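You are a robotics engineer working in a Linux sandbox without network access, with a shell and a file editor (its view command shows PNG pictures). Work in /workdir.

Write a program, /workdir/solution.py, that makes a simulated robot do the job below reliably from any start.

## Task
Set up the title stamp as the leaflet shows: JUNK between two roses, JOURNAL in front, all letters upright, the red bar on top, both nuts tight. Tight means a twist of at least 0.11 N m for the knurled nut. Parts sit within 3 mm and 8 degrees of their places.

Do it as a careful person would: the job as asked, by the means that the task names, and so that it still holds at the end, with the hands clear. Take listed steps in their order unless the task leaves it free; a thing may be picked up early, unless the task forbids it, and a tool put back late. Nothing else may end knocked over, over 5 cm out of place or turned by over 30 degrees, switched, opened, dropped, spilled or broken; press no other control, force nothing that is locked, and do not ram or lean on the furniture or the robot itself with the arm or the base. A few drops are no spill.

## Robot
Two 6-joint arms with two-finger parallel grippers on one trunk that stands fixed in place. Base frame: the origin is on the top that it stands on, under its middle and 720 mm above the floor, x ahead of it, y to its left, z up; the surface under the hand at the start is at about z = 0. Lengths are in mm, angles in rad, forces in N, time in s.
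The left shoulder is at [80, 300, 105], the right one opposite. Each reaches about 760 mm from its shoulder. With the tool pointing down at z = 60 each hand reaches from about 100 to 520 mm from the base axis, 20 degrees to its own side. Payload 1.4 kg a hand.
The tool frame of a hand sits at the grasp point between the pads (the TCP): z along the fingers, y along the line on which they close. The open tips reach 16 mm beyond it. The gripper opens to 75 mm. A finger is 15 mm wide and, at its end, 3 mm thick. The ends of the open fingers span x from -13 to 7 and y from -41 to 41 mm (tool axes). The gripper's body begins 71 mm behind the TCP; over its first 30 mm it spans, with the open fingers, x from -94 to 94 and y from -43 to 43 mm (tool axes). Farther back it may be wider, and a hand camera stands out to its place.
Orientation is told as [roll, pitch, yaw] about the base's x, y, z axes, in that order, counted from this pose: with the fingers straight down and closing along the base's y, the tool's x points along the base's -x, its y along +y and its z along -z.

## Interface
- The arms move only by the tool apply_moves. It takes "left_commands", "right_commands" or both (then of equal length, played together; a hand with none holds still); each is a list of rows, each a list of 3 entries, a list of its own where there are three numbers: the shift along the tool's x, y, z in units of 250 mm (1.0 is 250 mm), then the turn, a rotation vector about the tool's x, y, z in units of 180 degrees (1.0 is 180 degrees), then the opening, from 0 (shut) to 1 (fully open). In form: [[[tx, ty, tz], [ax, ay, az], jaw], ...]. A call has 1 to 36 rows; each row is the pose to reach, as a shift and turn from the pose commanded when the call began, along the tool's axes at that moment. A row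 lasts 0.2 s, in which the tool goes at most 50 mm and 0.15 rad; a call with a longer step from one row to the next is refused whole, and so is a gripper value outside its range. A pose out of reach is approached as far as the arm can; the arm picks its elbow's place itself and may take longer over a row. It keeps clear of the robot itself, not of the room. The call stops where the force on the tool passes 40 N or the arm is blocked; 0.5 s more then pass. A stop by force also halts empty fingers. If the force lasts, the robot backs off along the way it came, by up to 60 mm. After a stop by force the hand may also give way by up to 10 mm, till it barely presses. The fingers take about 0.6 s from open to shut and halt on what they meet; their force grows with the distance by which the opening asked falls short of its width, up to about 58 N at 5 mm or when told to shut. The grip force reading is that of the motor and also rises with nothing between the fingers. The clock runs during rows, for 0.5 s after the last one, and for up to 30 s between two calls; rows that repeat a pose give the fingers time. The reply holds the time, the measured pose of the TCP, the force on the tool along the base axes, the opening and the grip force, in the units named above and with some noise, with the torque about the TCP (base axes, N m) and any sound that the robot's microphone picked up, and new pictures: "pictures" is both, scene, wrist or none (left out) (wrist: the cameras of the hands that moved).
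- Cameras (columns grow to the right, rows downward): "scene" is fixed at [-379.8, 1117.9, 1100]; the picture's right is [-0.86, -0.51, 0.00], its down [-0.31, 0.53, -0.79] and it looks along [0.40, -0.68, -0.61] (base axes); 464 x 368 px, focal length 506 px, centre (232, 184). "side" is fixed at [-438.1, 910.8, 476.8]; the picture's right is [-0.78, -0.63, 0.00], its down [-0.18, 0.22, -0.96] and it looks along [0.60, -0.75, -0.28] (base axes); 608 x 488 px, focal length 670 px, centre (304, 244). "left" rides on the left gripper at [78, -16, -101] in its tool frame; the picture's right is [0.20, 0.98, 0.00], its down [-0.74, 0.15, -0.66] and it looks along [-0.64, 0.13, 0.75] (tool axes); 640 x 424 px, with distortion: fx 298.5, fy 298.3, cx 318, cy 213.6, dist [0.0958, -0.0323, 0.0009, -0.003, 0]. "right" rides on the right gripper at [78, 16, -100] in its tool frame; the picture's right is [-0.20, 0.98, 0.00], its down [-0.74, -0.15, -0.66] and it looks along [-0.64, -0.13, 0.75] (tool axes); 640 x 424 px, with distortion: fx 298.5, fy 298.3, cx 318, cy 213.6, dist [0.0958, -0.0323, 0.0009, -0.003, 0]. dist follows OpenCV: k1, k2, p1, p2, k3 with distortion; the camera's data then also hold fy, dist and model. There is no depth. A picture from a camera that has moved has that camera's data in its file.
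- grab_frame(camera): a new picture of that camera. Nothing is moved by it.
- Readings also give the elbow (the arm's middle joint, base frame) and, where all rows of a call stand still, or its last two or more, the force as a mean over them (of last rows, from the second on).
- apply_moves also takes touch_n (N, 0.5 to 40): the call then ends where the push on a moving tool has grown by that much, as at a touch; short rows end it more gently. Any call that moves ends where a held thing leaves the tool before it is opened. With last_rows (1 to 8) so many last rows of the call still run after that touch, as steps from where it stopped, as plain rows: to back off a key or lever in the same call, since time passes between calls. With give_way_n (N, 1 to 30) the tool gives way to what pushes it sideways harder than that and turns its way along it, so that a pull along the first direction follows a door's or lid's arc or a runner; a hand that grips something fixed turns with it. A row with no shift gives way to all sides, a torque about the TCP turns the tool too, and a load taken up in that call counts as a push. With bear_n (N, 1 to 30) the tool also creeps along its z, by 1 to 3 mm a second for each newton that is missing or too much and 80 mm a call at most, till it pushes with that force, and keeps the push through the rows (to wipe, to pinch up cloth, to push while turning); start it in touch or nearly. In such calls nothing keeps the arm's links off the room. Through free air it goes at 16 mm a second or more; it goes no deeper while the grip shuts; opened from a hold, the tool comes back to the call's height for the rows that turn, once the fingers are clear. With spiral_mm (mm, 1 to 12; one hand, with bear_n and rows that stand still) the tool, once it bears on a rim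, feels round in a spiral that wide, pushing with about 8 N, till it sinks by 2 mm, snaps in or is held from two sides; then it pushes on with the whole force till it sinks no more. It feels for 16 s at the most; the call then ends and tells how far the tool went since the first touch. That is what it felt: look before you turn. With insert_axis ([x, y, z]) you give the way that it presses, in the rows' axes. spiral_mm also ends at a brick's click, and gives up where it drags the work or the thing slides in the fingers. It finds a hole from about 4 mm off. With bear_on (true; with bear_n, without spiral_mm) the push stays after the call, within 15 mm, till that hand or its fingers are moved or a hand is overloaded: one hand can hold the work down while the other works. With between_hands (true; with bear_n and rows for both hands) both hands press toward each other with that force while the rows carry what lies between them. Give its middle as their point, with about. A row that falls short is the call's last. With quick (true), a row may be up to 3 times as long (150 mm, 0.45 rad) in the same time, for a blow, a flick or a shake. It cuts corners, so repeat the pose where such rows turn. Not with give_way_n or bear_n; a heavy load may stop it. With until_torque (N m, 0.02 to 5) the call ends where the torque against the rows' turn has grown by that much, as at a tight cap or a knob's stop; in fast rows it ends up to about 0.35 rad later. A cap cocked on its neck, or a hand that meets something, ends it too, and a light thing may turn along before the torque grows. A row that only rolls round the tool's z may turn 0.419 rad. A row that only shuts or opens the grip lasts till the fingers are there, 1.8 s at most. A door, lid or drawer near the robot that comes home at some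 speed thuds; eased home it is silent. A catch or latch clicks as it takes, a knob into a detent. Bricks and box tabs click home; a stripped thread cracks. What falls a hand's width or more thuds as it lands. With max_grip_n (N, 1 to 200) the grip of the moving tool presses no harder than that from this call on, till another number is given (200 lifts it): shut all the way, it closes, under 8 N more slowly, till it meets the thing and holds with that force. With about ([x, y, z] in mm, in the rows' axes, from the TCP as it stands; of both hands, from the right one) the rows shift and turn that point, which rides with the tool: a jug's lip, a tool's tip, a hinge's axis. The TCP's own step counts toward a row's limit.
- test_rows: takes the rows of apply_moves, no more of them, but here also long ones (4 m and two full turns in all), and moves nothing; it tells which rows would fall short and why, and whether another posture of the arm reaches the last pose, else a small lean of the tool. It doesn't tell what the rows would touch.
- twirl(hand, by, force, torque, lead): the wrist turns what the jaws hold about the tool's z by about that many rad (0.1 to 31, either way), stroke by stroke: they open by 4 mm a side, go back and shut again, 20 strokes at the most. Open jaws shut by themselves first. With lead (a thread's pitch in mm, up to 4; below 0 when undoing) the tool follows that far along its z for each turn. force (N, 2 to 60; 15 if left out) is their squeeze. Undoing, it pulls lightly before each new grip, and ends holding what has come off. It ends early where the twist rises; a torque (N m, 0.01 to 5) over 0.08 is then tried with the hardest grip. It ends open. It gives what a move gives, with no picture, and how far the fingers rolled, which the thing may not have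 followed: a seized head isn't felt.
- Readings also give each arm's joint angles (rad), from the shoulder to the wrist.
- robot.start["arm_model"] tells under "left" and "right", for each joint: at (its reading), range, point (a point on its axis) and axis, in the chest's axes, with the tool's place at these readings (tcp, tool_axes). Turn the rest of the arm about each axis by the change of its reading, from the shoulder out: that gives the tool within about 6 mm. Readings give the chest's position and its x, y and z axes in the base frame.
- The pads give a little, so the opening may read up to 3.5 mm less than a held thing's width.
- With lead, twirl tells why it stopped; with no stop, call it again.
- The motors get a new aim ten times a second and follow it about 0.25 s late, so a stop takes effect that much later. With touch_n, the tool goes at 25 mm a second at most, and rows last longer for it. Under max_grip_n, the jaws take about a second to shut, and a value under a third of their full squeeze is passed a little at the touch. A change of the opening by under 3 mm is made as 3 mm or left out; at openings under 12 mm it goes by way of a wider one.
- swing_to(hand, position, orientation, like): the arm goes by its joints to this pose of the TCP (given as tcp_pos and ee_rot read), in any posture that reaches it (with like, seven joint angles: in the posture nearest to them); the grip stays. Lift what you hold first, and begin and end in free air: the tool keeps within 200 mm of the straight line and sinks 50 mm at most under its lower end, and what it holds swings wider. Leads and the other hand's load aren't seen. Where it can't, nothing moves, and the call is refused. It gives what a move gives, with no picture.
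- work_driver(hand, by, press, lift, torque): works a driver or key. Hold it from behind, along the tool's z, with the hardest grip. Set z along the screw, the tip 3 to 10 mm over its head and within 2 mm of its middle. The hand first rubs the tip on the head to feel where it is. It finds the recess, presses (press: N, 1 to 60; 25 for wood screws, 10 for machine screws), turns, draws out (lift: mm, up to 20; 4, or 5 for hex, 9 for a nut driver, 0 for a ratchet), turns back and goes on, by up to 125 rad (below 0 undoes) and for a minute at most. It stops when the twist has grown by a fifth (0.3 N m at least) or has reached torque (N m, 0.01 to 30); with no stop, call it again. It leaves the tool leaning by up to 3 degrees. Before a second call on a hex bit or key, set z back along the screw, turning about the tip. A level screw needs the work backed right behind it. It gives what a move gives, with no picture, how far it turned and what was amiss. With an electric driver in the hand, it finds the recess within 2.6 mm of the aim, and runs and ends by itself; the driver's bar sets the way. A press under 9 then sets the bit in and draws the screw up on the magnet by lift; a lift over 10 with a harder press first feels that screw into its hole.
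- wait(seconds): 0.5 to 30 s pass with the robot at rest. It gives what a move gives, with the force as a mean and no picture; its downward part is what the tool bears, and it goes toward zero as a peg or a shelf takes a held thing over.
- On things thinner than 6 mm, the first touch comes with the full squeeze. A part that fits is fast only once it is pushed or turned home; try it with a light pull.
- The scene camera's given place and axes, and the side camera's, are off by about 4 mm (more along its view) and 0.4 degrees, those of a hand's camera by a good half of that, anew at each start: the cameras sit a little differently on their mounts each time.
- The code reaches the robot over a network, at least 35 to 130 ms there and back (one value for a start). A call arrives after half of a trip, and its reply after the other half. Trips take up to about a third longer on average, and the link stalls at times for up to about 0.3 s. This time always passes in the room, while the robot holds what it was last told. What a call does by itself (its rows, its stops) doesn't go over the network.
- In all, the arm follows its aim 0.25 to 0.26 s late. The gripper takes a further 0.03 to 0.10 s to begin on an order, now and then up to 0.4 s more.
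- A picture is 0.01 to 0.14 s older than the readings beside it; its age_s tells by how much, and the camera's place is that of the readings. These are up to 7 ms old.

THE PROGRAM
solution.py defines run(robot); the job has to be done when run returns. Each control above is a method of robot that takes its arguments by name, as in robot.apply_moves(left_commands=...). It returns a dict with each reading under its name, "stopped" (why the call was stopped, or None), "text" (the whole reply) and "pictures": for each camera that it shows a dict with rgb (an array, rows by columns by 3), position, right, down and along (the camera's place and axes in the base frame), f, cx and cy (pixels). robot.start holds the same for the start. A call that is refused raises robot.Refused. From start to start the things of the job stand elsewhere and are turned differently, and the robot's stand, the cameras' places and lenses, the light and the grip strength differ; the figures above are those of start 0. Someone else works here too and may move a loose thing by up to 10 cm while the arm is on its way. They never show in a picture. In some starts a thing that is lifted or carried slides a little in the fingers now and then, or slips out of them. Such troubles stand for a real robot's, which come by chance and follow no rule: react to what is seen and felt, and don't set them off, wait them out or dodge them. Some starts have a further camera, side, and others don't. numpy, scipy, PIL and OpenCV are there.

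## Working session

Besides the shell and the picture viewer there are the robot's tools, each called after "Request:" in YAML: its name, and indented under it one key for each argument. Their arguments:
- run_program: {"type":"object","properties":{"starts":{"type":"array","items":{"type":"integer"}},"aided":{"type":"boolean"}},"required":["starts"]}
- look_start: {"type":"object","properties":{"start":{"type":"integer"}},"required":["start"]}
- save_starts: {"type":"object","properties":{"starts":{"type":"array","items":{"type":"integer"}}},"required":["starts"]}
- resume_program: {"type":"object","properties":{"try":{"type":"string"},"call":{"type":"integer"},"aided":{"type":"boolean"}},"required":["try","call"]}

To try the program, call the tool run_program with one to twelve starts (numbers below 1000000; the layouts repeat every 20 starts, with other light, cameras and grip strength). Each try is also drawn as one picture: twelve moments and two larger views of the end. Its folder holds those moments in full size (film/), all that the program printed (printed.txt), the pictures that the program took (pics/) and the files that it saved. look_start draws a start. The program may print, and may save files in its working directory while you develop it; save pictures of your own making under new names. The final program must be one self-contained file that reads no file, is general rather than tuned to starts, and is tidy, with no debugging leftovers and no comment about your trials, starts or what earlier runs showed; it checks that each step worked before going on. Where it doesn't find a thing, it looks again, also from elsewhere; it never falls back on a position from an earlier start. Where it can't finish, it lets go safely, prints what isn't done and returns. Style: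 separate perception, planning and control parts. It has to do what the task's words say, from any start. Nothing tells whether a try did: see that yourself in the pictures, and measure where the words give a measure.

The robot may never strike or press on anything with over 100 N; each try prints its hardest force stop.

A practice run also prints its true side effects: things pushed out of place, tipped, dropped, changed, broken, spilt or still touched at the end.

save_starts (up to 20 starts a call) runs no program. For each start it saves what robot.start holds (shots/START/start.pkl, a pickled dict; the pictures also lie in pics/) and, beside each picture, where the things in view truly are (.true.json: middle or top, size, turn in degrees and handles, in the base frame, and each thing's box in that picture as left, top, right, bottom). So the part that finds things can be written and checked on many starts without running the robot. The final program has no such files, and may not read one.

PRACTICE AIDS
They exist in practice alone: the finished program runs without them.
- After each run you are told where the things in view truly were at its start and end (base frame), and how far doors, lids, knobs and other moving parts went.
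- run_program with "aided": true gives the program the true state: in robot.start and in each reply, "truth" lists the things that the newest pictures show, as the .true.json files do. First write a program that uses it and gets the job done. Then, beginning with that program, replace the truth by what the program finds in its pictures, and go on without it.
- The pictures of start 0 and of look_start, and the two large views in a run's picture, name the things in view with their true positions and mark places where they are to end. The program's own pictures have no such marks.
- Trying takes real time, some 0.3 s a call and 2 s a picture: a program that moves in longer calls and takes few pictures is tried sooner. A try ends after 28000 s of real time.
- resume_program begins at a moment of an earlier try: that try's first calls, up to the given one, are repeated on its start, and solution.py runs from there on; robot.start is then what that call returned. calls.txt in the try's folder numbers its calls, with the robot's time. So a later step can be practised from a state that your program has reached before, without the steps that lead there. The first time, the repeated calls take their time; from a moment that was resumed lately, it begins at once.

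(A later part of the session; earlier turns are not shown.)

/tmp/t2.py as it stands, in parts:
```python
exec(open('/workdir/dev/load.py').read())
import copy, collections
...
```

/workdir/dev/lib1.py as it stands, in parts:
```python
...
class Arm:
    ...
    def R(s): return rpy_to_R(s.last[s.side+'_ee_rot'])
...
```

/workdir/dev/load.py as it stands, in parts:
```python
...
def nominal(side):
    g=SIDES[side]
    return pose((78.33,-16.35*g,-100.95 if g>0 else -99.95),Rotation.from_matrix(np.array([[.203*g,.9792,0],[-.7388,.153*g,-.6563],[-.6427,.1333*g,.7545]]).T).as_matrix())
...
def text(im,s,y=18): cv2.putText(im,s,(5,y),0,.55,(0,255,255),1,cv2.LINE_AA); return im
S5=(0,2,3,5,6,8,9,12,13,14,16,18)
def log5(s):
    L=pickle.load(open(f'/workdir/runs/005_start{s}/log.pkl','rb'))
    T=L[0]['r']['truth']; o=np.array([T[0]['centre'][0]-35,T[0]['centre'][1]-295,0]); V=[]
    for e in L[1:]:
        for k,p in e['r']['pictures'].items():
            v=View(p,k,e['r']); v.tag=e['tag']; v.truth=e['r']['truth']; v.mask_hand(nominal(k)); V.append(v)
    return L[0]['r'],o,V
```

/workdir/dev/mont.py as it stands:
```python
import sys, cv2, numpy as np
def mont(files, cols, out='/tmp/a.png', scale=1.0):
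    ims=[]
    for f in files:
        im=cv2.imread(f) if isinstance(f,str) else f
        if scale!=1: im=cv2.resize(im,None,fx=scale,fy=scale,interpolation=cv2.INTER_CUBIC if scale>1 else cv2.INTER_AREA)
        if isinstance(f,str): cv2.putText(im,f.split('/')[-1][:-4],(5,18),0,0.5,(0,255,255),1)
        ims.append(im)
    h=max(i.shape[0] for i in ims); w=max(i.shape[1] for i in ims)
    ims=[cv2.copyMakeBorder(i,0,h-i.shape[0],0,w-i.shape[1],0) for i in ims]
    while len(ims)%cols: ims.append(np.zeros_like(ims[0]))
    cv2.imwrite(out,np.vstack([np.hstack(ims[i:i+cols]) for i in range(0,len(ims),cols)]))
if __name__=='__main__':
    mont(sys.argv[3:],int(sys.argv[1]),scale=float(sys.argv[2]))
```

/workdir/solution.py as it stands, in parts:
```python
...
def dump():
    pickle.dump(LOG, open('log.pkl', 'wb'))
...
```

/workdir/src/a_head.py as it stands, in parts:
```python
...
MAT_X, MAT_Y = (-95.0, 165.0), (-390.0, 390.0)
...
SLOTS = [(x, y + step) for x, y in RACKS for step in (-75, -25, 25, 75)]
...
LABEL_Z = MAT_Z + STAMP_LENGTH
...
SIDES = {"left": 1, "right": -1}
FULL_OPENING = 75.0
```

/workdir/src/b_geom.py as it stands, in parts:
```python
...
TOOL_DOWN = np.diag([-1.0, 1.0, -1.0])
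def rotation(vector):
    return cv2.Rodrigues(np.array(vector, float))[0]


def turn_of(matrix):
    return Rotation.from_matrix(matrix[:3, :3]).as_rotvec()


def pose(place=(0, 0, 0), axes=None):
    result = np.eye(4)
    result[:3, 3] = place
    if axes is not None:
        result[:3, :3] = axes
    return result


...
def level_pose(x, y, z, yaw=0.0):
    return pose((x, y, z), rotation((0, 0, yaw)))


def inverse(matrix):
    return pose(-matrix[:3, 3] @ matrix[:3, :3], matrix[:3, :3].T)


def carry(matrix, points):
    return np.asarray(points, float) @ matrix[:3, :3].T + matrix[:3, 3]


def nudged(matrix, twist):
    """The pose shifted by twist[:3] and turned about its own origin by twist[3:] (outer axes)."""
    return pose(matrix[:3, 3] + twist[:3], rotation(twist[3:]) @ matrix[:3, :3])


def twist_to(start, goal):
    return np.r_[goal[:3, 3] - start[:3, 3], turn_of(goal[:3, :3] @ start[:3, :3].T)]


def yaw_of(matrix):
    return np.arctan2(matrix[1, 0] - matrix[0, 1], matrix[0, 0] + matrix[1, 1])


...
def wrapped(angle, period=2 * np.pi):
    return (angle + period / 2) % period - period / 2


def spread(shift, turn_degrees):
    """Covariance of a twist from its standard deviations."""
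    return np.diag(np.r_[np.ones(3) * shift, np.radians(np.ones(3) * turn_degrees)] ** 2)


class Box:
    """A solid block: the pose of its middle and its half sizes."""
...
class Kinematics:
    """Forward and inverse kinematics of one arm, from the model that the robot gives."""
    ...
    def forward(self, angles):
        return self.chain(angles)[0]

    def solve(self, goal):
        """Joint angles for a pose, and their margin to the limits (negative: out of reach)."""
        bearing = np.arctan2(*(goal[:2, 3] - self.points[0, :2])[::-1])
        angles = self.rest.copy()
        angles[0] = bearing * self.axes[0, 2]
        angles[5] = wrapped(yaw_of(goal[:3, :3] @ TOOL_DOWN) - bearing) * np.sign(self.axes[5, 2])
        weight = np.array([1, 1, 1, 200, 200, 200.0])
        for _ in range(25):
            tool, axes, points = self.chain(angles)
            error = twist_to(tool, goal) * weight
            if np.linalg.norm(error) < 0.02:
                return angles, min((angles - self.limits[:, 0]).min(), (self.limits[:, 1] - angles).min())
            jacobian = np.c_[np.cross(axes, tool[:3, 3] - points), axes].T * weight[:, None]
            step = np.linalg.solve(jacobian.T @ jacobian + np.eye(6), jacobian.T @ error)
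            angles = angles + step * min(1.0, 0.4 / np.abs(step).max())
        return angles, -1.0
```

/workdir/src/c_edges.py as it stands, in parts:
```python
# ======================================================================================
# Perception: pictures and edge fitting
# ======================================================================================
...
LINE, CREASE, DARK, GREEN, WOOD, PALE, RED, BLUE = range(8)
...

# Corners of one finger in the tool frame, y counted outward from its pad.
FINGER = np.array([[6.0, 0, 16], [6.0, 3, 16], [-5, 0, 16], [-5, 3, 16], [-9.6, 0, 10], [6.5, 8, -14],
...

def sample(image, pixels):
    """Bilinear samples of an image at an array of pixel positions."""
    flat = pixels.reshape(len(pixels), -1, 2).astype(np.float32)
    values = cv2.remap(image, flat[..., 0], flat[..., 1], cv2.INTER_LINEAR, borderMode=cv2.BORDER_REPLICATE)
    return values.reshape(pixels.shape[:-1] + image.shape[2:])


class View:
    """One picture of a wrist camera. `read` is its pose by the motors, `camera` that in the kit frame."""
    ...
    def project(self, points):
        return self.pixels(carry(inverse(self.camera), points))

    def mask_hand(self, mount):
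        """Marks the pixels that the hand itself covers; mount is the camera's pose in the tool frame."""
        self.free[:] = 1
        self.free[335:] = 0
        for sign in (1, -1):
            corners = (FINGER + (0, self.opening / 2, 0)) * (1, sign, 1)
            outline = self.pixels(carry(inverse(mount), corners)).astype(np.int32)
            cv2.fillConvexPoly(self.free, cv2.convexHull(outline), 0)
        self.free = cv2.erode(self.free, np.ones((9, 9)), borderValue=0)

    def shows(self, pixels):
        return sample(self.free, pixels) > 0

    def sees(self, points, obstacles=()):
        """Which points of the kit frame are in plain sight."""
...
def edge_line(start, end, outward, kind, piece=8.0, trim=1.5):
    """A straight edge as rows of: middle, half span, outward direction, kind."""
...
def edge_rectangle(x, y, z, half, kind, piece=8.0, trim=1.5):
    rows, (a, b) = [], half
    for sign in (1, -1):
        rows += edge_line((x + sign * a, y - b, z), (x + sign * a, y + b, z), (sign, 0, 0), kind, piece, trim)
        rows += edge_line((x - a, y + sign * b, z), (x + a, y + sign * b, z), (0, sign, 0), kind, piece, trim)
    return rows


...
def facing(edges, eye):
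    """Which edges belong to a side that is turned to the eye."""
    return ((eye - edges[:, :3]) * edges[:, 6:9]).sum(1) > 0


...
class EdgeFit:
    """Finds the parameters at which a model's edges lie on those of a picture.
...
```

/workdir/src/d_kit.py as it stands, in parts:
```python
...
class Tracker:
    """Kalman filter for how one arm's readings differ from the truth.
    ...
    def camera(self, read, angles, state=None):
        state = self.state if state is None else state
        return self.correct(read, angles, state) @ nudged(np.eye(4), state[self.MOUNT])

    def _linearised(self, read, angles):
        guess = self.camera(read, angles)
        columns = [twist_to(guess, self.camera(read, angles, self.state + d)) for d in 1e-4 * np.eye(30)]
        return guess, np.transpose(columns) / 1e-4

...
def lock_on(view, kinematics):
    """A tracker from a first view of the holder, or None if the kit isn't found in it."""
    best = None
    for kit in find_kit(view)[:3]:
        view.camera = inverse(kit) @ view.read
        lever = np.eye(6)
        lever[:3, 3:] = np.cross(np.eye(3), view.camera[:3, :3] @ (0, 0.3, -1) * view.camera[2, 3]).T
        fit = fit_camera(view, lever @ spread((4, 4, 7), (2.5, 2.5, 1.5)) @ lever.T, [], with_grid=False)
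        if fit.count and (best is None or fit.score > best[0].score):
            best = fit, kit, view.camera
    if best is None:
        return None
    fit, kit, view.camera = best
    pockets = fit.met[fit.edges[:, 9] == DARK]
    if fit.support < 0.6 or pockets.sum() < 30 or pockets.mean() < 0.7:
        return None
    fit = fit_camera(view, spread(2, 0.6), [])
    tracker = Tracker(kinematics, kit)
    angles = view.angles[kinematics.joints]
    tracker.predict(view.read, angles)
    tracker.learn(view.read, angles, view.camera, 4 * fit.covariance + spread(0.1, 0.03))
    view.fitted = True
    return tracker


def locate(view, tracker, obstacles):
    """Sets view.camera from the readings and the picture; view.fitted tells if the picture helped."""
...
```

View /tmp/a.png

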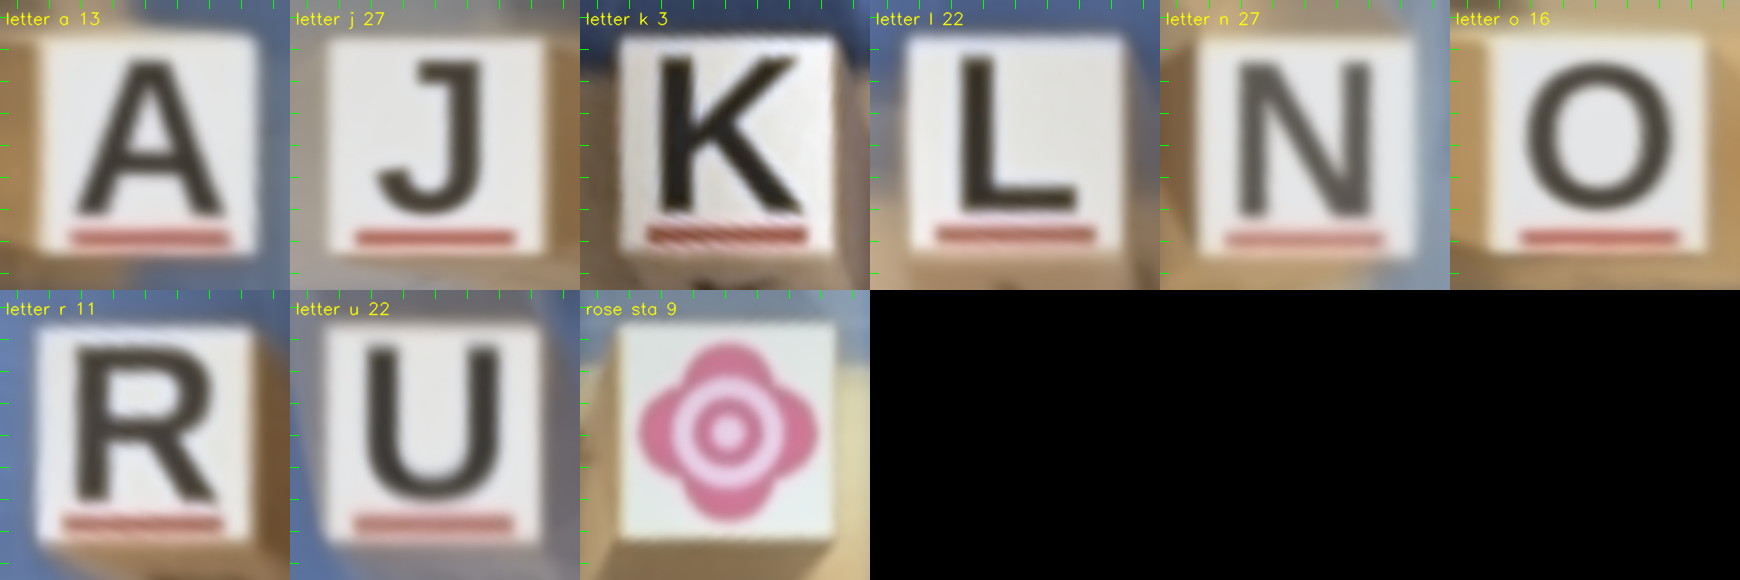

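```bash
cd /workdir; python3 - <<'E'
s=open('src/c_edges.py').read()
old=s[s.index("# Corners of one finger"):s.index("def sample(")]
s=s.replace(old,"\n")
s=s.replace('''            corners = (FINGER + (0, self.opening / 2, 0)) * (1, sign, 1)
            outline = self.pixels(carry(inverse(mount), corners)).astype(np.int32)
            cv2.fillConvexPoly(self.free, cv2.convexHull(outline), 0)
        self.free = cv2.erode(self.free, np.ones((9, 9)), borderValue=0)
''','''            for upper, lower in zip(FINGER, FINGER[1:]):
                corners = [(x, sign * (self.opening / 2 + y), z) for z, far, thick in (upper, lower)
                           for x, y in ((FINGER_NEAR, 0), (FINGER_NEAR, thick), (far, 0), (far, thick / 2))]
                outline = np.round(self.pixels(carry(inverse(mount), corners))).astype(np.int32)
                cv2.fillConvexPoly(self.free, cv2.convexHull(outline), 0)
        self.free = cv2.erode(self.free, np.ones((5, 5)), borderValue=0)
''')
open('src/c_edges.py','w').write(s)
s=open('src/a_head.py').read()
s=s.replace('''FULL_OPENING = 75.0
''','''FULL_OPENING = 75.0
# A finger in the tool frame: its side toward the camera, and at each z its far side and thickness.
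FINGER_NEAR = 6.5
FINGER = [(16.0, -5.0, 3.0), (10.0, -10.0, 4.0), (-12.0, -30.0, 7.8), (-48.0, -63.0, 23.0), (-62.0, -75.0, 30.0)]
''')
open('src/a_head.py','w').write(s)
E
cat > src/e_hand.py <<'E'
def finger_edges(opening):
    """The outlines of the two open fingers in the tool frame."""
    rows = []
    for sign in (1, -1):
        def point(x, y, z):
            return x, sign * (opening / 2 + y), z
        rows += edge_line(point(6.3, 3.4, 13), point(6.3, 7.5, -10), (0, sign, 0), CREASE, 4, 0)
        rows += edge_line(point(6.5, 10.2, -18), point(6.5, 22.8, -48), (0, sign, 0), CREASE, 5, 0)
        rows += edge_line(point(-13.5, 0, 6), point(-57.3, 2.9, -42), (0, -sign, 0), CREASE, 6, 0)
        rows += edge_line(point(7.0, 0.7, 14.7), point(7.0, 1.9, 14.7), (0, 0, 1), CREASE, 0.4, 0)
    return np.array(rows)


def measure_mount(view, nominal):
    """How the camera is off its nominal place on the hand, from the open fingers; None if unclear."""
    view.free[:] = 1
    fit = EdgeFit(view, finger_edges(view.opening), lambda x: inverse(nominal @ nudged(np.eye(4), x)),
                  spread((2, 2, 3.5), 0.25))
    return fit.values if fit.support > 0.75 else None


E
cat > src/f_labels.py <<'E'
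# ======================================================================================
# Perception: the stamps
# ======================================================================================

def arc(x, y, width, height, start, end):
    angles = np.radians(np.linspace(start, end, 14))
    return list(zip(x + width * np.cos(angles), y + height * np.sin(angles)))


# The strokes of each letter on its label, to the right and upward from the middle.
STROKES = {
    "A": [[(-4.2, -5), (0, 6), (4.2, -5)], [(-2.3, -1.1), (2.3, -1.1)]],
    "E": [[(3.2, 4.6), (-2.8, 4.6), (-2.8, -3.4), (3.3, -3.4)], [(-2.8, 0.6), (2.8, 0.6)]],
    "J": [[(-0.4, 4.6), (2.1, 4.6)] + arc(-0.25, -1.3, 2.35, 2.2, 0, -160)],
    "K": [[(-3.1, 6), (-3.1, -5)], [(-2.5, -0.4), (3.7, 6)], [(-0.7, 1.1), (4.5, -5)]],
    "L": [[(-2.4, 6), (-2.4, -3.4), (3.1, -3.4)]],
    "M": [[(-3.9, -5), (-3.9, 5.3), (-3.2, 5.3), (0, -4.2), (3.2, 5.3), (3.9, 5.3), (3.9, -5)]],
    "N": [[(-3.2, -5), (-3.2, 5.3), (-2.7, 5.3), (2.7, -4.2), (3.2, -4.2), (3.2, 6)]],
    "O": [arc(0, 0.55, 3.7, 4.0, 0, 180) + arc(0, 0.55, 3.7, 4.0, 180, 360)],
    "R": [[(-3.2, -5), (-3.2, 4.6)] + arc(1.0, 2.4, 2.2, 2.2, 90, -90) + [(-3.2, 0.2)], [(0.7, 0.2), (4, -5)]],
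    "S": [arc(0, 2.6, 2.8, 2.1, 20, 255) + arc(0, -1.5, 3.0, 2.1, 75, -165)],
    "U": [[(-3.15, 6)] + arc(0, -0.8, 3.15, 2.7, 180, 360) + [(3.15, 6)]],
}
GLYPHS = list(STROKES) + ["*"]
LABEL_STEPS = np.linspace(6.25, -6.25, 26)
LABEL_GRID = np.stack(np.broadcast_arrays(LABEL_STEPS[:, None], LABEL_STEPS, 0.0), -1).reshape(-1, 3)


def draw_label(glyph):
    """A label as it reads upright, sampled on LABEL_GRID."""
    scale, size = 16, 208
    canvas = np.full((size, size, 3), 255, np.uint8)

    def pixel(x, y):
        return round(size / 2 - 0.5 + scale * x), round(size / 2 - 0.5 - scale * y)

    if glyph == "*":
        pink, pale = (225, 130, 165), (250, 225, 245)
        discs = [(x, y, 2.8, pink) for x, y in ((2.9, 0), (-2.9, 0), (0, 2.9), (0, -2.9))]
        for x, y, radius, colour in discs + [(0, 0, 3.5, pale), (0, 0, 2.2, pink), (0, 0, 1.0, pale)]:
            cv2.circle(canvas, pixel(x, y), round(radius * scale), colour, -1)
    else:
        strokes = [np.array([pixel(*point) for point in stroke]) for stroke in STROKES[glyph]]
        cv2.polylines(canvas, strokes, False, (70, 66, 60), round(1.8 * scale))
        canvas[:pixel(0, 5.4)[1]] = canvas[pixel(0, -4.3)[1]:] = 255
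        cv2.rectangle(canvas, pixel(-5, -5.3), pixel(5, -6.3), (190, 80, 75), -1)
    blurred = cv2.GaussianBlur(canvas.astype(np.float32), (0, 0), 0.4 * scale)
    return cv2.resize(blurred, (len(LABEL_STEPS),) * 2, interpolation=cv2.INTER_AREA)


def label_features(patches):
    """Patches of n x pixels x 3 as unit vectors free of brightness and colour cast, and their contrast."""
    relative = patches / (patches.mean(1, keepdims=True) + 1e-3) - 1
    grey = relative.mean(2, keepdims=True)
    vectors = (grey + 1.5 * (relative - grey)).reshape(len(patches), -1)
    length = np.linalg.norm(vectors, axis=1)
    return vectors / (length[:, None] + 1e-6), length / np.sqrt(vectors.shape[1])


LABEL_BANK = label_features(np.array([np.rot90(draw_label(glyph), quarter).reshape(-1, 3)
                                      for glyph in GLYPHS for quarter in range(4)]))[0]


class Label:
    """A label as read in one picture. The x axis of its pose points to the letter's top."""

    def __init__(self, glyph, place, score, margin, distance):
        self.glyph, self.pose, self.score, self.margin, self.distance = glyph, place, score, margin, distance

    def is_clear(self):
        return self.score > 0.75 and self.margin > 0.04


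def read_label(view, guess, span=3.0, yaw_span=np.pi / 4):
    """The best reading of a label that lies in the plane of the pose `guess`, near its origin."""
    cell, half = 0.25, 72
    steps = np.arange(-half, half + 1) * cell
    plane = carry(guess, np.stack(np.broadcast_arrays(steps, steps[:, None], 0.0), -1))
    flat = cv2.GaussianBlur(sample(view.image, view.project(plane)), (0, 0), 0.8)
    best = np.zeros(3)
    shift, turn = span, yaw_span
    for count in (2 * int(max(span, 2)) + 1, 5, 5):
        turns = np.linspace(-turn, turn, 7 if turn > 0.3 else 5)
        trials = best + list(itertools.product(*[np.linspace(-shift, shift, count)] * 2, turns))
        cos, sin = np.cos(trials[:, 2:]), np.sin(trials[:, 2:])
        x, y = LABEL_GRID[:, 0], LABEL_GRID[:, 1]
        pixels = np.stack([trials[:, :1] + cos * x - sin * y, trials[:, 1:2] + sin * x + cos * y], -1)
        vectors, contrast = label_features(sample(flat, pixels / cell + half))
        scores = vectors @ LABEL_BANK.T * np.minimum(1, contrast / 0.04)[:, None]
        trial, entry = np.unravel_index(scores.argmax(), scores.shape)
        best, shift, turn = trials[trial], 1.4 * shift / (count - 1), 0.7 * (turns[1] - turns[0])
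    glyph, by_entry = GLYPHS[entry // 4], scores.max(0)
    rivals = np.delete(by_entry, np.s_[-4:] if glyph == "*" else entry)
    place = guess @ level_pose(best[0], best[1], 0, best[2] + entry % 4 * np.pi / 2)
    distance = np.linalg.norm(place[:3, 3] - view.camera[:3, 3])
    return Label(glyph, place, by_entry[entry], by_entry[entry] - rivals.max(), distance)


def plan_view(view, z, reach, cell=1.0):
    """The picture laid onto a level plane of the kit frame: its points, colours and which are seen."""
    eye = view.camera[:3, 3]
    xs = np.arange(max(eye[0] - reach, MAT_X[0] - 90), min(eye[0] + reach, MAT_X[1] + 10), cell)
    ys = np.arange(eye[1] - reach, eye[1] + reach, cell)
    points = np.stack(np.broadcast_arrays(xs[:, None], ys, float(z)), -1)
    pixels = view.project(points)
    seen = view.shows(pixels) & (np.linalg.norm(points[..., :2] - eye[:2], axis=-1) < reach)
    return points, sample(view.image, pixels), seen


def find_labels(view, z=LABEL_Z):
    """All labels that a picture shows clearly on stamps that stand with their tops at this height."""
    points, colours, seen = plan_view(view, z, 1.3 * (view.camera[2, 3] - z))
    whole = cv2.erode(seen.astype(np.uint8), np.ones((13, 13)), borderValue=0) > 0
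    pale = colours.min(2)
    paper = cv2.morphologyEx(pale, cv2.MORPH_CLOSE, np.ones((5, 5)))
    likeness = cv2.blur(paper - pale, (11, 11)) * cv2.blur(paper, (13, 13)) ** 2 * whole
    likeness = cv2.GaussianBlur(likeness, (0, 0), 1.0)
    peaks = np.argwhere((likeness == cv2.dilate(likeness, np.ones((13, 13)))) & whole)
    labels = []
    for row, column in sorted(peaks.tolist(), key=lambda peak: -likeness[tuple(peak)])[:18]:
        label = read_label(view, pose(points[row, column]), span=4.0)
        if label.is_clear() and view.sees(carry(label.pose, LABEL_GRID[::5])).mean() > 0.95:
            labels.append(label)
    return labels


E
cat >> dev/load.py <<'E'
def posed5(s):
    P=pickle.load(open('/tmp/poses5.pkl','rb')); st,o,V=log5(s)
    for side in SIDES:
        W=[v for v in V if v.side==side]; W=W[1:]+W[:1]
        for v,e in zip(W,P[s,side]): v.camera=e[3]
    return st,o,V
def tname(t): return '*' if 'rose' in t['name'] else t['name'].split()[1].upper()
E
python3 /tmp/t2.py | head -2; cat > /tmp/t6.py <<'E'
exec(open('/workdir/dev/load.py').read())
import collections
err=[]; sc=collections.defaultdict(list); t0=time.time(); n=0; X=pickle.load(open('/tmp/mounts.pkl','rb')); dm=[]
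for i,s in enumerate(S5):
    st,o,V=posed5(s); T=[t for t in st['truth'] if 'stamp' in t['name']]
    for j,side in enumerate(SIDES):
        for v in (View(st['pictures'][side],side,st),[v for v in V if v.side==side][0]):
            m=measure_mount(v,nominal(side)); v.mask_hand(nominal(side))
            if m is None: print('no mount',s,side)
            else: dm.append(m-X[2*i+j])
    cnt=collections.Counter(); miss=0
    for v in V:
        n+=1; L=find_labels(v)
        for l in L:
            p=l.pose[:2,3]+o[:2]; t=min(T,key=lambda t:np.linalg.norm(t['centre'][:2]-p)); d=p-t['centre'][:2]
            if np.linalg.norm(d)>5:
                if l.glyph in 'EMS' and min(np.linalg.norm(np.array(SLOTS)-l.pose[:2,3],axis=1))<3: sc[l.glyph].append((l.score,l.margin))
                else: print('false',s,v.tag,l.glyph,l.pose[:2,3],'%.2f %.2f'%(l.score,l.margin))
                continue
            dy=np.degrees(wrapped(yaw_of(l.pose)-np.radians(t['yaw']+90),np.pi/2 if l.glyph=='*' else 2*np.pi))
            if l.glyph!=tname(t) or abs(dy)>10: print('wrong',s,v.tag,l.glyph,tname(t),dy,l.score,l.margin,l.distance)
            else: err.append((*d,dy)); sc[l.glyph].append((l.score,l.margin)); cnt[T.index(t)]+=1
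    print(s,[cnt[i] for i in range(len(T))])
print(np.mean(err,0),np.std(err,0),np.abs(err).max(0),(time.time()-t0)/n)
for g,a in sc.items(): print(g,len(a),np.percentile(a,[5,50],axis=0).T.ravel())
dm=np.array(dm)*[1,1,1,57,57,57]; print('mount',dm.std(0),np.abs(dm).max(0))
E
python3 /tmp/t6.py
```

```text
mahal [0.59 0.94 1.32] sup [[  0.64   0.69   0.78]
 [182.   213.15 271.5 ]]
false 0 bar L [169.    29.63] 0.75 0.23
0 [2, 1, 2, 2, 3, 2, 3, 3, 3, 4, 3, 3, 3]
2 [3, 3, 2, 3, 3, 3, 3, 3, 4, 4, 3, 3, 3]
3 [2, 2, 1, 1, 3, 3, 1, 3, 4, 3, 3, 3, 3]
wrong 5 rack2 N N -180.0 0.9243350028991699 0.15414613485336304 178.01952967897148
5 [2, 2, 2, 2, 3, 2, 3, 3, 5, 4, 2, 3, 3]
6 [4, 3, 1, 3, 2, 2, 2, 2, 5, 3, 5, 4, 4]
false 8 bar L [102.    30.65] 0.75 0.24
8 [3, 2, 2, 3, 3, 1, 3, 3, 4, 4, 3, 3, 3]
wrong 9 rack2 N N -180.0 0.9310680627822876 0.15214884281158447 187.2675315509717
9 [3, 2, 3, 3, 3, 3, 3, 3, 6, 4, 2, 3, 3]
12 [3, 1, 0, 3, 2, 2, 3, 2, 4, 2, 3, 4, 4]
wrong 13 look N N -180.0 0.899424135684967 0.1111748218536377 257.814879489931
13 [2, 3, 1, 2, 2, 2, 2, 3, 5, 3, 3, 3, 3]
14 [3, 1, 1, 3, 2, 2, 3, 2, 4, 2, 3, 4, 4]
16 [2, 2, 3, 2, 3, 3, 3, 3, 5, 3, 3, 3, 3]
18 [3, 2, 2, 2, 3, 3, 3, 3, 4, 3, 3, 3, 3]
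[ 0.02 -0.03 -0.02] [0.14 0.22 0.18] [0.35 0.64 1.84] 0.5500261783599854
N 65 [0.92 0.97 0.16 0.19]
O 33 [0.96 0.97 0.17 0.18]
A 39 [0.93 0.95 0.33 0.39]
* 60 [0.83 0.92 0.39 0.48]
U 73 [0.92 0.97 0.21 0.22]
R 39 [0.89 0.96 0.2  0.25]
J 56 [0.94 0.96 0.32 0.33]
M 36 [0.8  0.83 0.1  0.13]
K 32 [0.92 0.95 0.26 0.28]
L 39 [0.91 0.96 0.23 0.27]
S 39 [0.91 0.94 0.18 0.2 ]
E 45 [0.92 0.96 0.16 0.2 ]
mount [0.32 0.22 0.13 0.08 0.12 0.06] [0.61 0.79 0.38 0.34 0.25 0.27]
```

```bash
cd /workdir; cat > /tmp/t7.py <<'E'
exec(open('/workdir/dev/load.py').read())
ims=[]
for s,tag in ((5,'rack2'),(9,'rack2'),(13,'look'),(13,'rack2')):
    st,o,V=posed5(s); v=[v for v in V if v.tag==tag and v.side=='left'][0]
    for x,y in ((35,245),(-25,195)):
        u=np.linspace(12,-12,200); G=carry(level_pose(x,y,48,np.pi/2),np.stack(np.broadcast_arrays(u[:,None],u,0.),-1))
        l=read_label(v,pose((x,y,48)))
        ims.append(text((sample(v.image,v.project(G))[...,::-1]*255).astype(np.uint8).copy(),'%s %.0f %.2f'%(l.glyph,np.degrees(yaw_of(l.pose)),l.score)))
mont(ims,8)
E
python3 /tmp/t7.py
```

```text
(no output)
```

View /tmp/a.png

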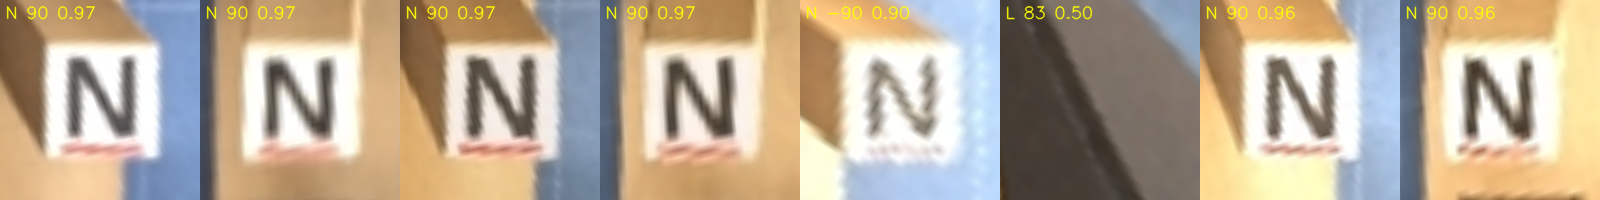

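```bash
cd /workdir; python3 - <<'E'
s=open('src/f_labels.py').read()
old=s[s.index("class Label:"):s.index("def plan_view")]
new='''class Label:
    """A label as read in one picture. The x axis of its pose points to the letter's top."""

    def __init__(self, view, glyph, place, score):
        self.glyph, self.pose, self.score, self.margin = glyph, place, score, 0.0
        self.eye = view.camera[:3, 3]
        self.distance = np.linalg.norm(place[:3, 3] - self.eye)
        paper = np.percentile(sample(view.image, view.project(carry(place, LABEL_GRID))), 80, axis=0)
        strip = [[(x, y, 0) for y in np.linspace(-4, 4, 9)] for x in (-5.4, -5.8, -6.2)]
        red, green, blue = (sample(view.image, view.project(carry(place, strip))).mean(1) / (paper + 1e-3)).T
        self.underline = (red - green - 1.5 * np.abs(green - blue)).max()

    def merit(self):
        """The match, with a bonus for a red line under a letter that reads the same upside down."""
        return self.score + (self.glyph in "NOS") * np.clip(2 * self.underline, -0.05, 0.05)

    def is_clear(self):
        return self.score > 0.78 and self.margin > 0.05


def read_label(view, guess, span=3.0):
    """The best reading of a label that lies in the plane of the pose `guess`, near its origin."""
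    cell, half = 0.25, 72
    steps = np.arange(-half, half + 1) * cell
    plane = carry(guess, np.stack(np.broadcast_arrays(steps, steps[:, None], 0.0), -1))
    flat = cv2.GaussianBlur(sample(view.image, view.project(plane)), (0, 0), 0.8)

    def search(middle, shifts, turns, bank):
        trials = middle + np.array(list(itertools.product(shifts, shifts, turns)))
        cos, sin = np.cos(trials[:, 2:]), np.sin(trials[:, 2:])
        x, y = LABEL_GRID[:, 0], LABEL_GRID[:, 1]
        pixels = np.stack([trials[:, :1] + cos * x - sin * y, trials[:, 1:2] + sin * x + cos * y], -1)
        vectors, contrast = label_features(sample(flat, pixels / cell + half))
        scores = vectors @ bank.T * np.minimum(1, contrast / 0.04)[:, None]
        return trials[scores.argmax(0)], scores.max(0)

    places, scores = search(0, np.arange(-span, span + 0.1), np.radians(np.arange(-30, 46, 15)), LABEL_BANK)
    entries = [entry for entry in np.argsort(-scores) if entry < len(scores) - 3]     # one rose will do
    readings = []
    for entry in entries[:3 if scores.max() > 0.55 else 1]:
        place = places[entry]
        for shift, turn in ((0.6, 0.12), (0.3, 0.06), (0.15, 0.03), (0.07, 0.015)):
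            (place,), (score,) = search(place, (-shift, 0, shift), (-turn, 0, turn), LABEL_BANK[[entry]])
        found = guess @ level_pose(place[0], place[1], 0, place[2] + entry % 4 * np.pi / 2)
        readings.append(Label(view, GLYPHS[entry // 4], found, score))
    readings.sort(key=lambda label: -label.merit())
    if len(readings) > 1:
        readings[0].margin = readings[0].merit() - readings[1].merit()
    return readings[0]


'''
s=s.replace(old,new)
open('src/f_labels.py','w').write(s)
E
sed -i 's/sc\[l.glyph\].append((l.score,l.margin))/sc[l.glyph].append((l.score,l.margin,l.underline))/g' /tmp/t6.py; python3 /tmp/t6.py | grep -v '^[0-9]'
```

```text
[ 0.03 -0.03 -0.09] [0.13 0.22 0.37] [0.38 0.61 0.86] 0.4307321466150738
N 68 [0.92 0.97 0.13 0.15 0.05 0.11]
O 33 [0.96 0.97 0.14 0.17 0.1  0.18]
A 39 [0.93 0.96 0.32 0.37 0.05 0.15]
* 59 [ 0.85  0.92  0.26  0.47 -0.01  0.03]
U 73 [0.93 0.97 0.16 0.17 0.04 0.17]
R 38 [0.9  0.96 0.16 0.21 0.03 0.14]
J 54 [0.95 0.96 0.27 0.28 0.1  0.18]
M 34 [0.81 0.83 0.06 0.08 0.08 0.12]
K 32 [0.92 0.95 0.23 0.25 0.06 0.11]
L 39 [0.91 0.96 0.23 0.27 0.06 0.12]
S 39 [0.91 0.94 0.08 0.16 0.07 0.14]
E 45 [0.92 0.96 0.14 0.16 0.03 0.16]
mount [0.32 0.22 0.13 0.08 0.12 0.06] [0.61 0.79 0.38 0.34 0.25 0.27]
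```

```bash
cd /workdir; df -h . | tail -1; head -12 runs/005_start0/calls.txt; python3 - <<'E'
import json,glob,numpy as np
for s in range(20):
    T={}
    for f in glob.glob(f'shots/{s}/pics/*.true.json')+glob.glob(f'shots/{s}/*.true.json'):
        d=json.load(open(f)); d=d if isinstance(d,list) else d.get('things',d)
        for t in d: T[t['name'],tuple(t['centre'])]=t
    T=list(T.values()); R=[t for t in T if t['name']=='letter k stamp']
    o=np.array(R[0]['centre'])-[35,-295,27]
    print(s,o[:2],[(t['name'][:3],np.round(t['centre']-o).astype(int).tolist(),round(t['yaw']),t['tilt']) for t in T if 'stamp' not in t['name'] or abs(abs(t['centre'][0]-o[0]-5)-30)>2])
E
```

```text
/dev/vda        252G  1.9G   80G   3% /
1 2.0 s apply_moves
2 3.9 s apply_moves
3 5.9 s apply_moves
4 8.1 s apply_moves
5 11.3 s apply_moves
6 12.6 s apply_moves
7 15.4 s apply_moves
8 17.0 s apply_moves
9 19.1 s apply_moves
10 21.3 s apply_moves
11 23.7 s apply_moves
12 26.9 s apply_moves
0 [275.  30.] [('pre', [110, 0, 31], -90, 0), ('knu', [105, 156, 12], -90, 0), ('knu', [105, -156, 12], -90, 0)]
1 [275.  30.] [('pre', [110, 0, 31], -90, 0), ('knu', [105, 156, 12], -90, 0), ('knu', [105, -156, 12], -90, 0)]
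2 [275. -20.] [('pre', [110, 0, 31], -90, 0), ('knu', [97, 138, 12], -57, 0), ('knu', [105, -156, 12], -90, 0)]
3 [275. -70.] [('pre', [110, 0, 31], -90, 0), ('knu', [105, 156, 12], -90, 0), ('knu', [105, -156, 12], -90, 0)]
4 [275. -20.] [('pre', [110, 0, 31], -90, 0), ('knu', [108, 142, 12], 96, 0), ('knu', [105, -156, 12], -90, 0)]
5 [275. -20.] [('pre', [124, -92, 23], 60, 0), ('knu', [108, 146, 12], -176, 0), ('knu', [121, -167, 12], -179, 0)]
6 [ 275. -120.] [('pre', [110, 0, 31], -90, 0), ('knu', [85, 139, 12], -15, 0), ('knu', [105, -156, 12], -90, 0)]
7 [275. -20.] [('pre', [122, 27, 31], 77, 0), ('knu', [105, 156, 12], -90, 0), ('knu', [105, -156, 12], -90, 0)]
8 [275.  30.] [('let', [-4, 315, 27], -48, 0), ('pre', [111, 28, 31], -95, 0), ('knu', [105, 156, 12], -90, 0), ('knu', [91, -148, 12], 110, 0)]
9 [275. -20.] [('pre', [122, -105, 28], -76, 3), ('knu', [105, 156, 12], -90, 0), ('knu', [105, -156, 12], -90, 0)]
10 [275. -20.] [('pre', [110, 0, 31], -90, 0), ('knu', [105, 156, 12], -90, 0), ('knu', [105, -156, 12], -90, 0)]
11 [275. -20.] [('pre', [110, 0, 31], -90, 0), ('knu', [115, 145, 12], -1, 0), ('knu', [105, -156, 12], -90, 0)]
12 [225.  30.] [('let', [-45, -315, 27], -53, 0), ('pre', [110, 0, 31], -90, 0), ('knu', [105, 156, 12], -90, 0), ('knu', [105, -156, 12], -90, 0)]
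13 [275. -70.] [('pre', [87, -46, 29], 90, 24), ('knu', [105, 156, 12], -90, 0), ('knu', [105, -156, 12], -90, 0)]
14 [225.  30.] [('pre', [134, 3, 29], -98, 13), ('knu', [105, 156, 12], -90, 0), ('knu', [106, -137, 12], -19, 0)]
15 [275. -20.] [('pre', [110, 0, 31], -90, 0), ('knu', [124, 176, 12], 3, 0), ('knu', [105, -156, 12], -90, 0)]
16 [275. -20.] [('pre', [88, 14, 29], -83, 14), ('knu', [105, 156, 12], -90, 0), ('knu', [87, -136, 12], -104, 0)]
17 [275.  30.] [('pre', [110, 0, 31], -90, 0), ('knu', [87, 171, 12], -138, 0), ('knu', [105, -156, 12], -90, 0)]
18 [275. -20.] [('pre', [128, -17, 29], 62, 4), ('knu', [115, 166, 12], -28, 0), ('knu', [105, -156, 12], -90, 0)]
19 [275. -20.] [('pre', [110, 0, 31], -90, 0), ('knu', [95, 168, 12], -104, 0), ('knu', [86, -138, 12], -2, 0)]
```

```bash
cd /workdir; cat > /tmp/t8.py <<'E'
exec(open('/workdir/dev/load.py').read())
# leaflet plane by photo-consistency between views
for s in (0,6,13,5):
    st,o,V=posed5(s); W=[v for v in V if v.tag in('bar','holder','rack','rack3')]
    best=[]
    G=[cv2.GaussianBlur(v.image.mean(2),(0,0),1.5) for v in W]
    def score(x0,lean):
        h,y=np.meshgrid(np.arange(5,110,1.5),np.arange(-190,190,1.5),indexing='ij')
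        P=np.stack([x0+h*np.sin(lean),y,h*np.cos(lean)],-1); I=[];M=[]
        for v,g in zip(W,G):
            px=v.project(P); a=sample(g,px); a=a-cv2.blur(a,(15,15)); I.append(a); M.append(v.shows(px))
        n=d1=d2=0
        for i in range(len(W)):
            for j in range(i):
                m=M[i]&M[j]; n+=(I[i]*I[j])[m].sum(); d1+=(I[i]**2)[m].sum(); d2+=(I[j]**2)[m].sum()
        return n/np.sqrt(d1*d2)
    r=max((score(x0,np.radians(l)),x0,l) for x0 in range(160,200,4) for l in range(8,36,4))
    r=max((score(x0,np.radians(l)),x0,l) for x0 in np.arange(r[1]-4,r[1]+4.1,1) for l in np.arange(r[2]-4,r[2]+4.1,1))
    print(s,o,r)
E
python3 /tmp/t8.py
```

```text
0 [275.  30.   0.] (np.float32(0.89168334), np.float64(192.0), np.float64(30.0))
6 [ 275. -120.    0.] (np.float32(0.8503255), np.float64(200.0), np.float64(31.0))
13 [275. -70.   0.] (np.float32(0.8775689), np.float64(196.0), np.float64(32.0))
5 [275. -20.   0.] (np.float32(0.9376151), np.float64(200.0), np.float64(30.0))
```

```bash
cd /workdir; python3 - <<'E'
s=open('src/d_kit.py').read()
s=s.replace('''    def _linearised(self, read, angles):''','''    def readings_for(self, camera, nominal):
        """The joint readings at which the camera has this pose, and their margin to the limits."""
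        state = self.state
        tool = nudged(self.kit, state[self.KIT]) @ camera @ inverse(nominal @ nudged(np.eye(4), state[self.MOUNT]))
        angles = self.kinematics.solve(tool)
        if angles is None:
            return None, -1.0
        angles = angles - state[self.OFFSET] - state[self.SLOPE] * (angles - self.middle) - state[self.PLAY]
        return angles, self.kinematics.margin(angles)

    def _linearised(self, read, angles):''')
open('src/d_kit.py','w').write(s)
s=open('src/b_geom.py').read()
s=s.replace('''"""Joint angles for a pose, and their margin to the limits (negative: out of reach)."""''','''"""Joint angles for a pose, whatever their limits; None if the arm is too short."""''')
s=s.replace('''                return angles, min((angles - self.limits[:, 0]).min(), (self.limits[:, 1] - angles).min())''','''                return angles''')
s=s.replace('''        return angles, -1.0
''','''        return None

    def margin(self, angles):
        return min((angles - self.limits[:, 0]).min(), (self.limits[:, 1] - angles).min())
''')
open('src/b_geom.py','w').write(s)
E
cat >> src/f_labels.py <<'E'
def stamp_edges(eye):
    """The edges of a stamp that show from a point; both in its own frame, centred on the label."""
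    rows = edge_rectangle(0, 0, 0, (STAMP_HALF - 0.3,) * 2, PALE, 2.5, 2.0)
    feet = np.array(edge_rectangle(0, 0, -STAMP_LENGTH, (STAMP_HALF,) * 2, CREASE, 2.5, 1.5))
    rows += feet[facing(feet, eye)].tolist()
    for x, y in itertools.product((-STAMP_HALF, STAMP_HALF), repeat=2):
        if (eye[0] - x) * x > 0 or (eye[1] - y) * y > 0:
            rows += edge_line((x, y, -12), (x, y, -STAMP_LENGTH), (x, y, 0), CREASE, 5, 1.0)
    return np.array(rows)


E
cat > src/m_scene.py <<'E'
# ======================================================================================
# What is known of the loose things
# ======================================================================================

class Stamp:
    """A stamp; its frame is centred on the label, with z out of it and x to the letter's top."""

    def __init__(self, glyph, place):
        self.glyph, self.pose = glyph, place

    def __str__(self):
        return "rose stamp" if self.glyph == "*" else f"stamp {self.glyph}"

    def boxes(self):
        return [Box(self.pose @ pose((0, 0, -STAMP_LENGTH / 2)), (STAMP_HALF, STAMP_HALF, STAMP_LENGTH / 2))]

    def edges(self, eye):
        return stamp_edges(eye)


class Scene:
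    """The loose things where they were last seen."""

    def __init__(self):
        self.things = []

    def all_of(self, kind):
        return [thing for thing in self.things if isinstance(thing, kind)]

    def near(self, kind, point, radius):
        found = [t for t in self.all_of(kind) if np.linalg.norm(t.pose[:2, 3] - np.asarray(point)[:2]) < radius]
        return found[0] if found else None

    def boxes(self, but=None):
        return [box for thing in self.things if thing is not but for box in thing.boxes()]

    def note_labels(self, labels):
        for label in labels:
            stamp = self.near(Stamp, label.pose[:3, 3], 10)
            if stamp is None:
                self.things.append(Stamp(label.glyph, label.pose))
            else:
                stamp.glyph, stamp.pose = label.glyph, label.pose


E
cat > src/p_arm.py <<'E'
# ======================================================================================
# Control: one arm
# ======================================================================================

def tool_pose(x, y, z, yaw=0.0, lean=0.0):
    """The hand pointing down, its camera looking along `yaw`, with the fingertips leant that way."""
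    return pose((x, y, z), rotation((0, 0, yaw)) @ rotation((0, -lean, 0)) @ TOOL_DOWN)


def raised(place, height):
    return pose((0, 0, height)) @ place


class Arm:
    """Moves one hand to true poses in the kit frame, and keeps track of it by its camera."""
    ROW_SHIFT, ROW_TURN, ROWS = 42.0, 0.13, 22

    def __init__(self, robot, side, scene):
        self.robot, self.side, self.scene = robot, side, scene
        self.kinematics = Kinematics(robot.start, side)
        self.tracker, self.locked = Tracker(self.kinematics, np.eye(4)), False
        self.reply, self.opening = robot.start, FULL_OPENING
        self.command = self.reading()
        self.view = View(robot.start["pictures"][side], side, robot.start)
        self.nominal = self.mount = inverse(self.command) @ self.view.read
        self.tool, self.lag = self.command, np.zeros(6)
        self.load, self.grip = None, None       # what the hand holds, and its pose in the tool frame

    def reading(self):
        axes = Rotation.from_euler("xyz", self.reply[self.side + "_ee_rot"]).as_matrix() @ TOOL_DOWN
        return pose(self.reply[self.side + "_tcp_pos"], axes)

    def width(self):
        return self.reply[self.side + "_width"]

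    def base(self):
        """Where the arm stands, in the kit frame."""
        return carry(inverse(self.tracker.kit), self.kinematics.points[0])

    def bearing(self, point):
        return np.arctan2(*(np.asarray(point)[:2] - self.base()[:2])[::-1])

    def margin(self, tool):
        return self.tracker.readings_for(tool @ self.mount, self.nominal)[1]

    def _command_for(self, tool):
        angles, _ = self.tracker.readings_for(tool @ self.mount, self.nominal)
        if angles is None:
            return self.command @ inverse(self.tool) @ tool
        return self.kinematics.forward(angles)

    def _between(self, start, goal, step):
        """Poses along the straight way; the hand turns the way round that its wrist allows."""
        def split(tool):
            upright = tool[:3, :3] @ TOOL_DOWN
            bearing = self.bearing(tool[:3, 3])
            yaw = bearing + wrapped(yaw_of(upright) - bearing)
            return np.r_[tool[:3, 3], yaw, turn_of(rotation((0, 0, -yaw)) @ upright)]

        first, change = split(start), split(goal) - split(start)
        count = int(max(np.linalg.norm(change[:3]) / step, np.linalg.norm(change[3:]) / self.ROW_TURN)) + 1
        stages = [first + change * i / count for i in range(1, count + 1)]
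        return [pose(s[:3], rotation((0, 0, s[3])) @ rotation(s[4:]) @ TOOL_DOWN) for s in stages]

    def move(self, *waypoints, opening=None, look=False, fine=False, step=ROW_SHIFT, hold=1, **options):
        """Goes through the waypoints; returns why it was stopped, or None.

        A fine move counts from where the hand was last seen, which cancels the joints' lag.
        """
        if opening is not None:
            self.opening = opening
        lag = twist_to(self._command_for(self.tool), self.command) if fine else np.zeros(6)
        commands, start = [], self.tool
        for goal in waypoints:
            commands += [nudged(self._command_for(tool), lag) for tool in self._between(start, goal, step)]
            commands += commands[-1:] * hold
            start = goal
        commands = commands or [self.command] * hold
        while commands:
            rows = self._rows(commands)
            self.call("apply_moves", look and not commands, **{self.side + "_commands": rows}, **options)
            if self.reply["stopped"] or "out of reach" in self.reply["text"]:
                self.command = self.reading()
                if look and commands:
                    self.look()
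                return self.reply["stopped"] or "out of reach"
        return None

    def _rows(self, commands):
        """Takes the first commands off the list, as the rows of one call."""
        origin, rows = inverse(self.command), []
        while commands and len(rows) < self.ROWS:
            twist = twist_to(self.command, commands[0])
            excess = max(np.linalg.norm(twist[:3]) / 48, np.linalg.norm(twist[3:]) / 0.145)
            self.command = commands.pop(0) if excess <= 1 else nudged(self.command, twist / excess)
            relative = origin @ self.command
            rows.append([(relative[:3, 3] / 250).tolist(), (turn_of(relative) / np.pi).tolist(),
                         float(self.opening / FULL_OPENING)])
            if np.linalg.norm(rows[-1][1]) > 0.9:
                break
        return rows

    def call(self, control, look=False, **arguments):
        """Runs one of the robot's controls and takes in its reply."""
        if control == "apply_moves":
            arguments["pictures"] = "wrist" if look else "none"
        self.reply = getattr(self.robot, control)(**arguments)
        if look:
            self._take_in(self.reply)
        else:
            angles = np.array(self.reply[self.side + "_joint angles"])[self.kinematics.joints]
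            self.tool = self.tracker.camera(self.reading() @ self.nominal, angles) @ inverse(self.mount)

    def look(self):
        self.move(look=True)

    def _take_in(self, reply):
        self.view = View(reply["pictures"][self.side], self.side, reply)
        self.view.mask_hand(self.mount)
        if self.locked:
            if self.load:
                angles = self.view.angles[self.kinematics.joints]
                self.load.pose = self.tracker.camera(self.view.read, angles) @ inverse(self.mount) @ self.grip
            locate(self.view, self.tracker, self.scene.boxes())
        self.tool = self.view.camera @ inverse(self.mount)
        if self.load:
            self.load.pose = self.tool @ self.grip

    def calibrate(self):
        """Finds the camera's true place on the hand from the last picture of the open fingers."""
        offset = measure_mount(self.view, self.nominal)
        self.view.mask_hand(self.mount)
        if offset is not None:
            self.mount = self.nominal @ nudged(np.eye(4), offset)
            self.tool = self.view.camera @ inverse(self.mount)
        return offset is not None

    def lock(self):
        """Finds the kit in the last picture."""
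        tracker = lock_on(self.view, self.kinematics)
        if tracker:
            self.tracker, self.locked = tracker, True
        else:
            self.view.camera = self.view.read
        self.tool = self.view.camera @ inverse(self.mount)
        return self.locked


E
cat > dev/dbg.py <<'E'


# ---- development only ----
import pickle as _pickle, traceback as _tb
LOG = []
_F = open("dbg.txt", "w") if __name__ != "__main__" else None
np.set_printoptions(suppress=True, linewidth=200, precision=2)
def dbg(*a):
    print(*a, file=_F, flush=True)
def _fmt(t): return np.r_[t[:3], np.degrees(t[3:])]
class _Spy:
    def __init__(s, robot): s.robot = robot; s.start = robot.start; s.Refused = robot.Refused
    def __getattr__(s, name):
        def f(**kw):
            r = getattr(s.robot, name)(**kw)
            e = dict(n=len(LOG) + 1, name=name, kw=kw, r={k: v for k, v in r.items() if k != 'pictures'})
            e['r']['pictures'] = {k: {**p, 'rgb': cv2.imencode('.png', p['rgb'])[1]} for k, p in r.get('pictures', {}).items()}
            LOG.append(e)
            return r
        return f
_call = Arm.call
def _logged_call(self, control, look=False, **kw):
    _call(self, control, look, **kw)
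    e = LOG[-1]; r = self.reply; s = self.side
    import copy
    e.update(side=s, tool=self.tool, command=self.command, camera=self.view.camera if look else None, mount=self.mount, grip=self.grip,
             load=str(self.load) if self.load else None, things=[copy.copy(t).__dict__ | {'cls': type(t).__name__} for t in self.scene.things])
    up = self.tool[:3, :3] @ TOOL_DOWN; yaw = yaw_of(up)
    extra = {k: v for k, v in r.items() if not k.startswith(('left_', 'right_', 'chest')) and k not in ('stopped', 'text', 'time', 'pictures', 'truth')}
    dbg(f"#{e['n']} t={r['time']:.0f} {s[0]} {control[:5]} {'PIC' if look else '   '}{'' if not look or self.view.fitted else '(nofit)'} p={self.tool[:3,3]} yaw={np.degrees(yaw):.1f} tilt={np.degrees(turn_of(rotation((0,0,-yaw))@up))[:2]} "
        f"lag={twist_to(self.command, self.reading())[:3]} F={r[s+'_wrist_force']} w={r[s+'_width']} {r['stopped'] or ''} {extra or ''}")
Arm.call = _logged_call
_run = run
def run(robot):
    try:
        _run(_Spy(robot))
    except Exception:
        dbg(_tb.format_exc()); print(_tb.format_exc()[-600:])
    finally:
        _pickle.dump(dict(start=robot.start, log=LOG), open('log.pkl', 'wb'))
E
cat > dev/build.sh <<'E'
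#!/bin/bash
# usage: build.sh [final] [extra file]
cd /workdir
if [ "$1" = final ]; then cat src/[a-z]_*.py > solution.py; else cat src/[a-y]_*.py ${1:-src/z_run.py} dev/dbg.py > solution.py; fi
python3 -c "import ast;ast.parse(open('solution.py').read())" && wc -l solution.py
E
chmod +x dev/build.sh
cat > /tmp/exp1.py <<'E'
def run(robot):
    scene = Scene(); A = {s: Arm(robot, s, scene) for s in SIDES}
    a = A['left']; dbg('cal', a.calibrate())
    a.move(tool_pose(270, 110, 150, -0.3), opening=0, look=True); dbg('lock', a.lock())
    a.move(tool_pose(20, 236, 135), look=True); scene.note_labels(find_labels(a.view))
    dbg([(s.glyph, s.pose[:2, 3], round(np.degrees(yaw_of(s.pose)))) for s in scene.things])
    h = -np.pi/2
    for (glyph, px, py) in [POCKETS[0], POCKETS[1], POCKETS[3]]:
        st = [s for s in scene.things if s.glyph == glyph][0]
        q = 0 if glyph == '*' else yaw_of(st.pose)
        def grasp():
            return level_pose(*st.pose[:3, 3], wrapped(yaw_of(st.pose) - q, np.pi/2) + q) @ tool_pose(0, 2.5, 4, h)
        a.move(raised(grasp(), 55), raised(grasp(), 22), opening=30, look=True)
        l = read_label(a.view, pose(st.pose[:3, 3])); st.pose = l.pose; dbg('label', l.glyph, l.score, l.margin, l.pose[:2, 3], 'err', _fmt(twist_to(a.tool, raised(grasp(), 22))))
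        a.move(raised(grasp(), 18), grasp(), fine=True, look=True, touch_n=10, hold=0)
        dbg('err', _fmt(twist_to(a.tool, grasp())))
        a.load, a.grip = st, inverse(grasp()) @ level_pose(*st.pose[:3, 3], wrapped(yaw_of(st.pose) - q, np.pi/2) + q)
        a.move(opening=0, look=True, max_grip_n=25)
        goal = level_pose(px, py, LABEL_Z) @ inverse(a.grip)
        a.move(raised(a.tool, 52), look=True)
        a.move(raised(goal, 52), raised(goal, 26), look=True)
        for z in (22, 19, 19, 19):
            dbg('err', _fmt(twist_to(a.tool, raised(goal, z))))
            a.move(raised(goal, z), fine=True, look=True)
        dbg('err', _fmt(twist_to(a.tool, raised(goal, z))))
        a.move(raised(goal, 2), fine=True, look=True, touch_n=8)
        dbg('err', _fmt(twist_to(a.tool, raised(goal, 2))))
        a.load = None
        a.move(opening=20, look=True)
        a.move(raised(a.tool, 45), fine=True, look=True)
E
dev/build.sh /tmp/exp1.py
```

```text
1015 solution.py
```

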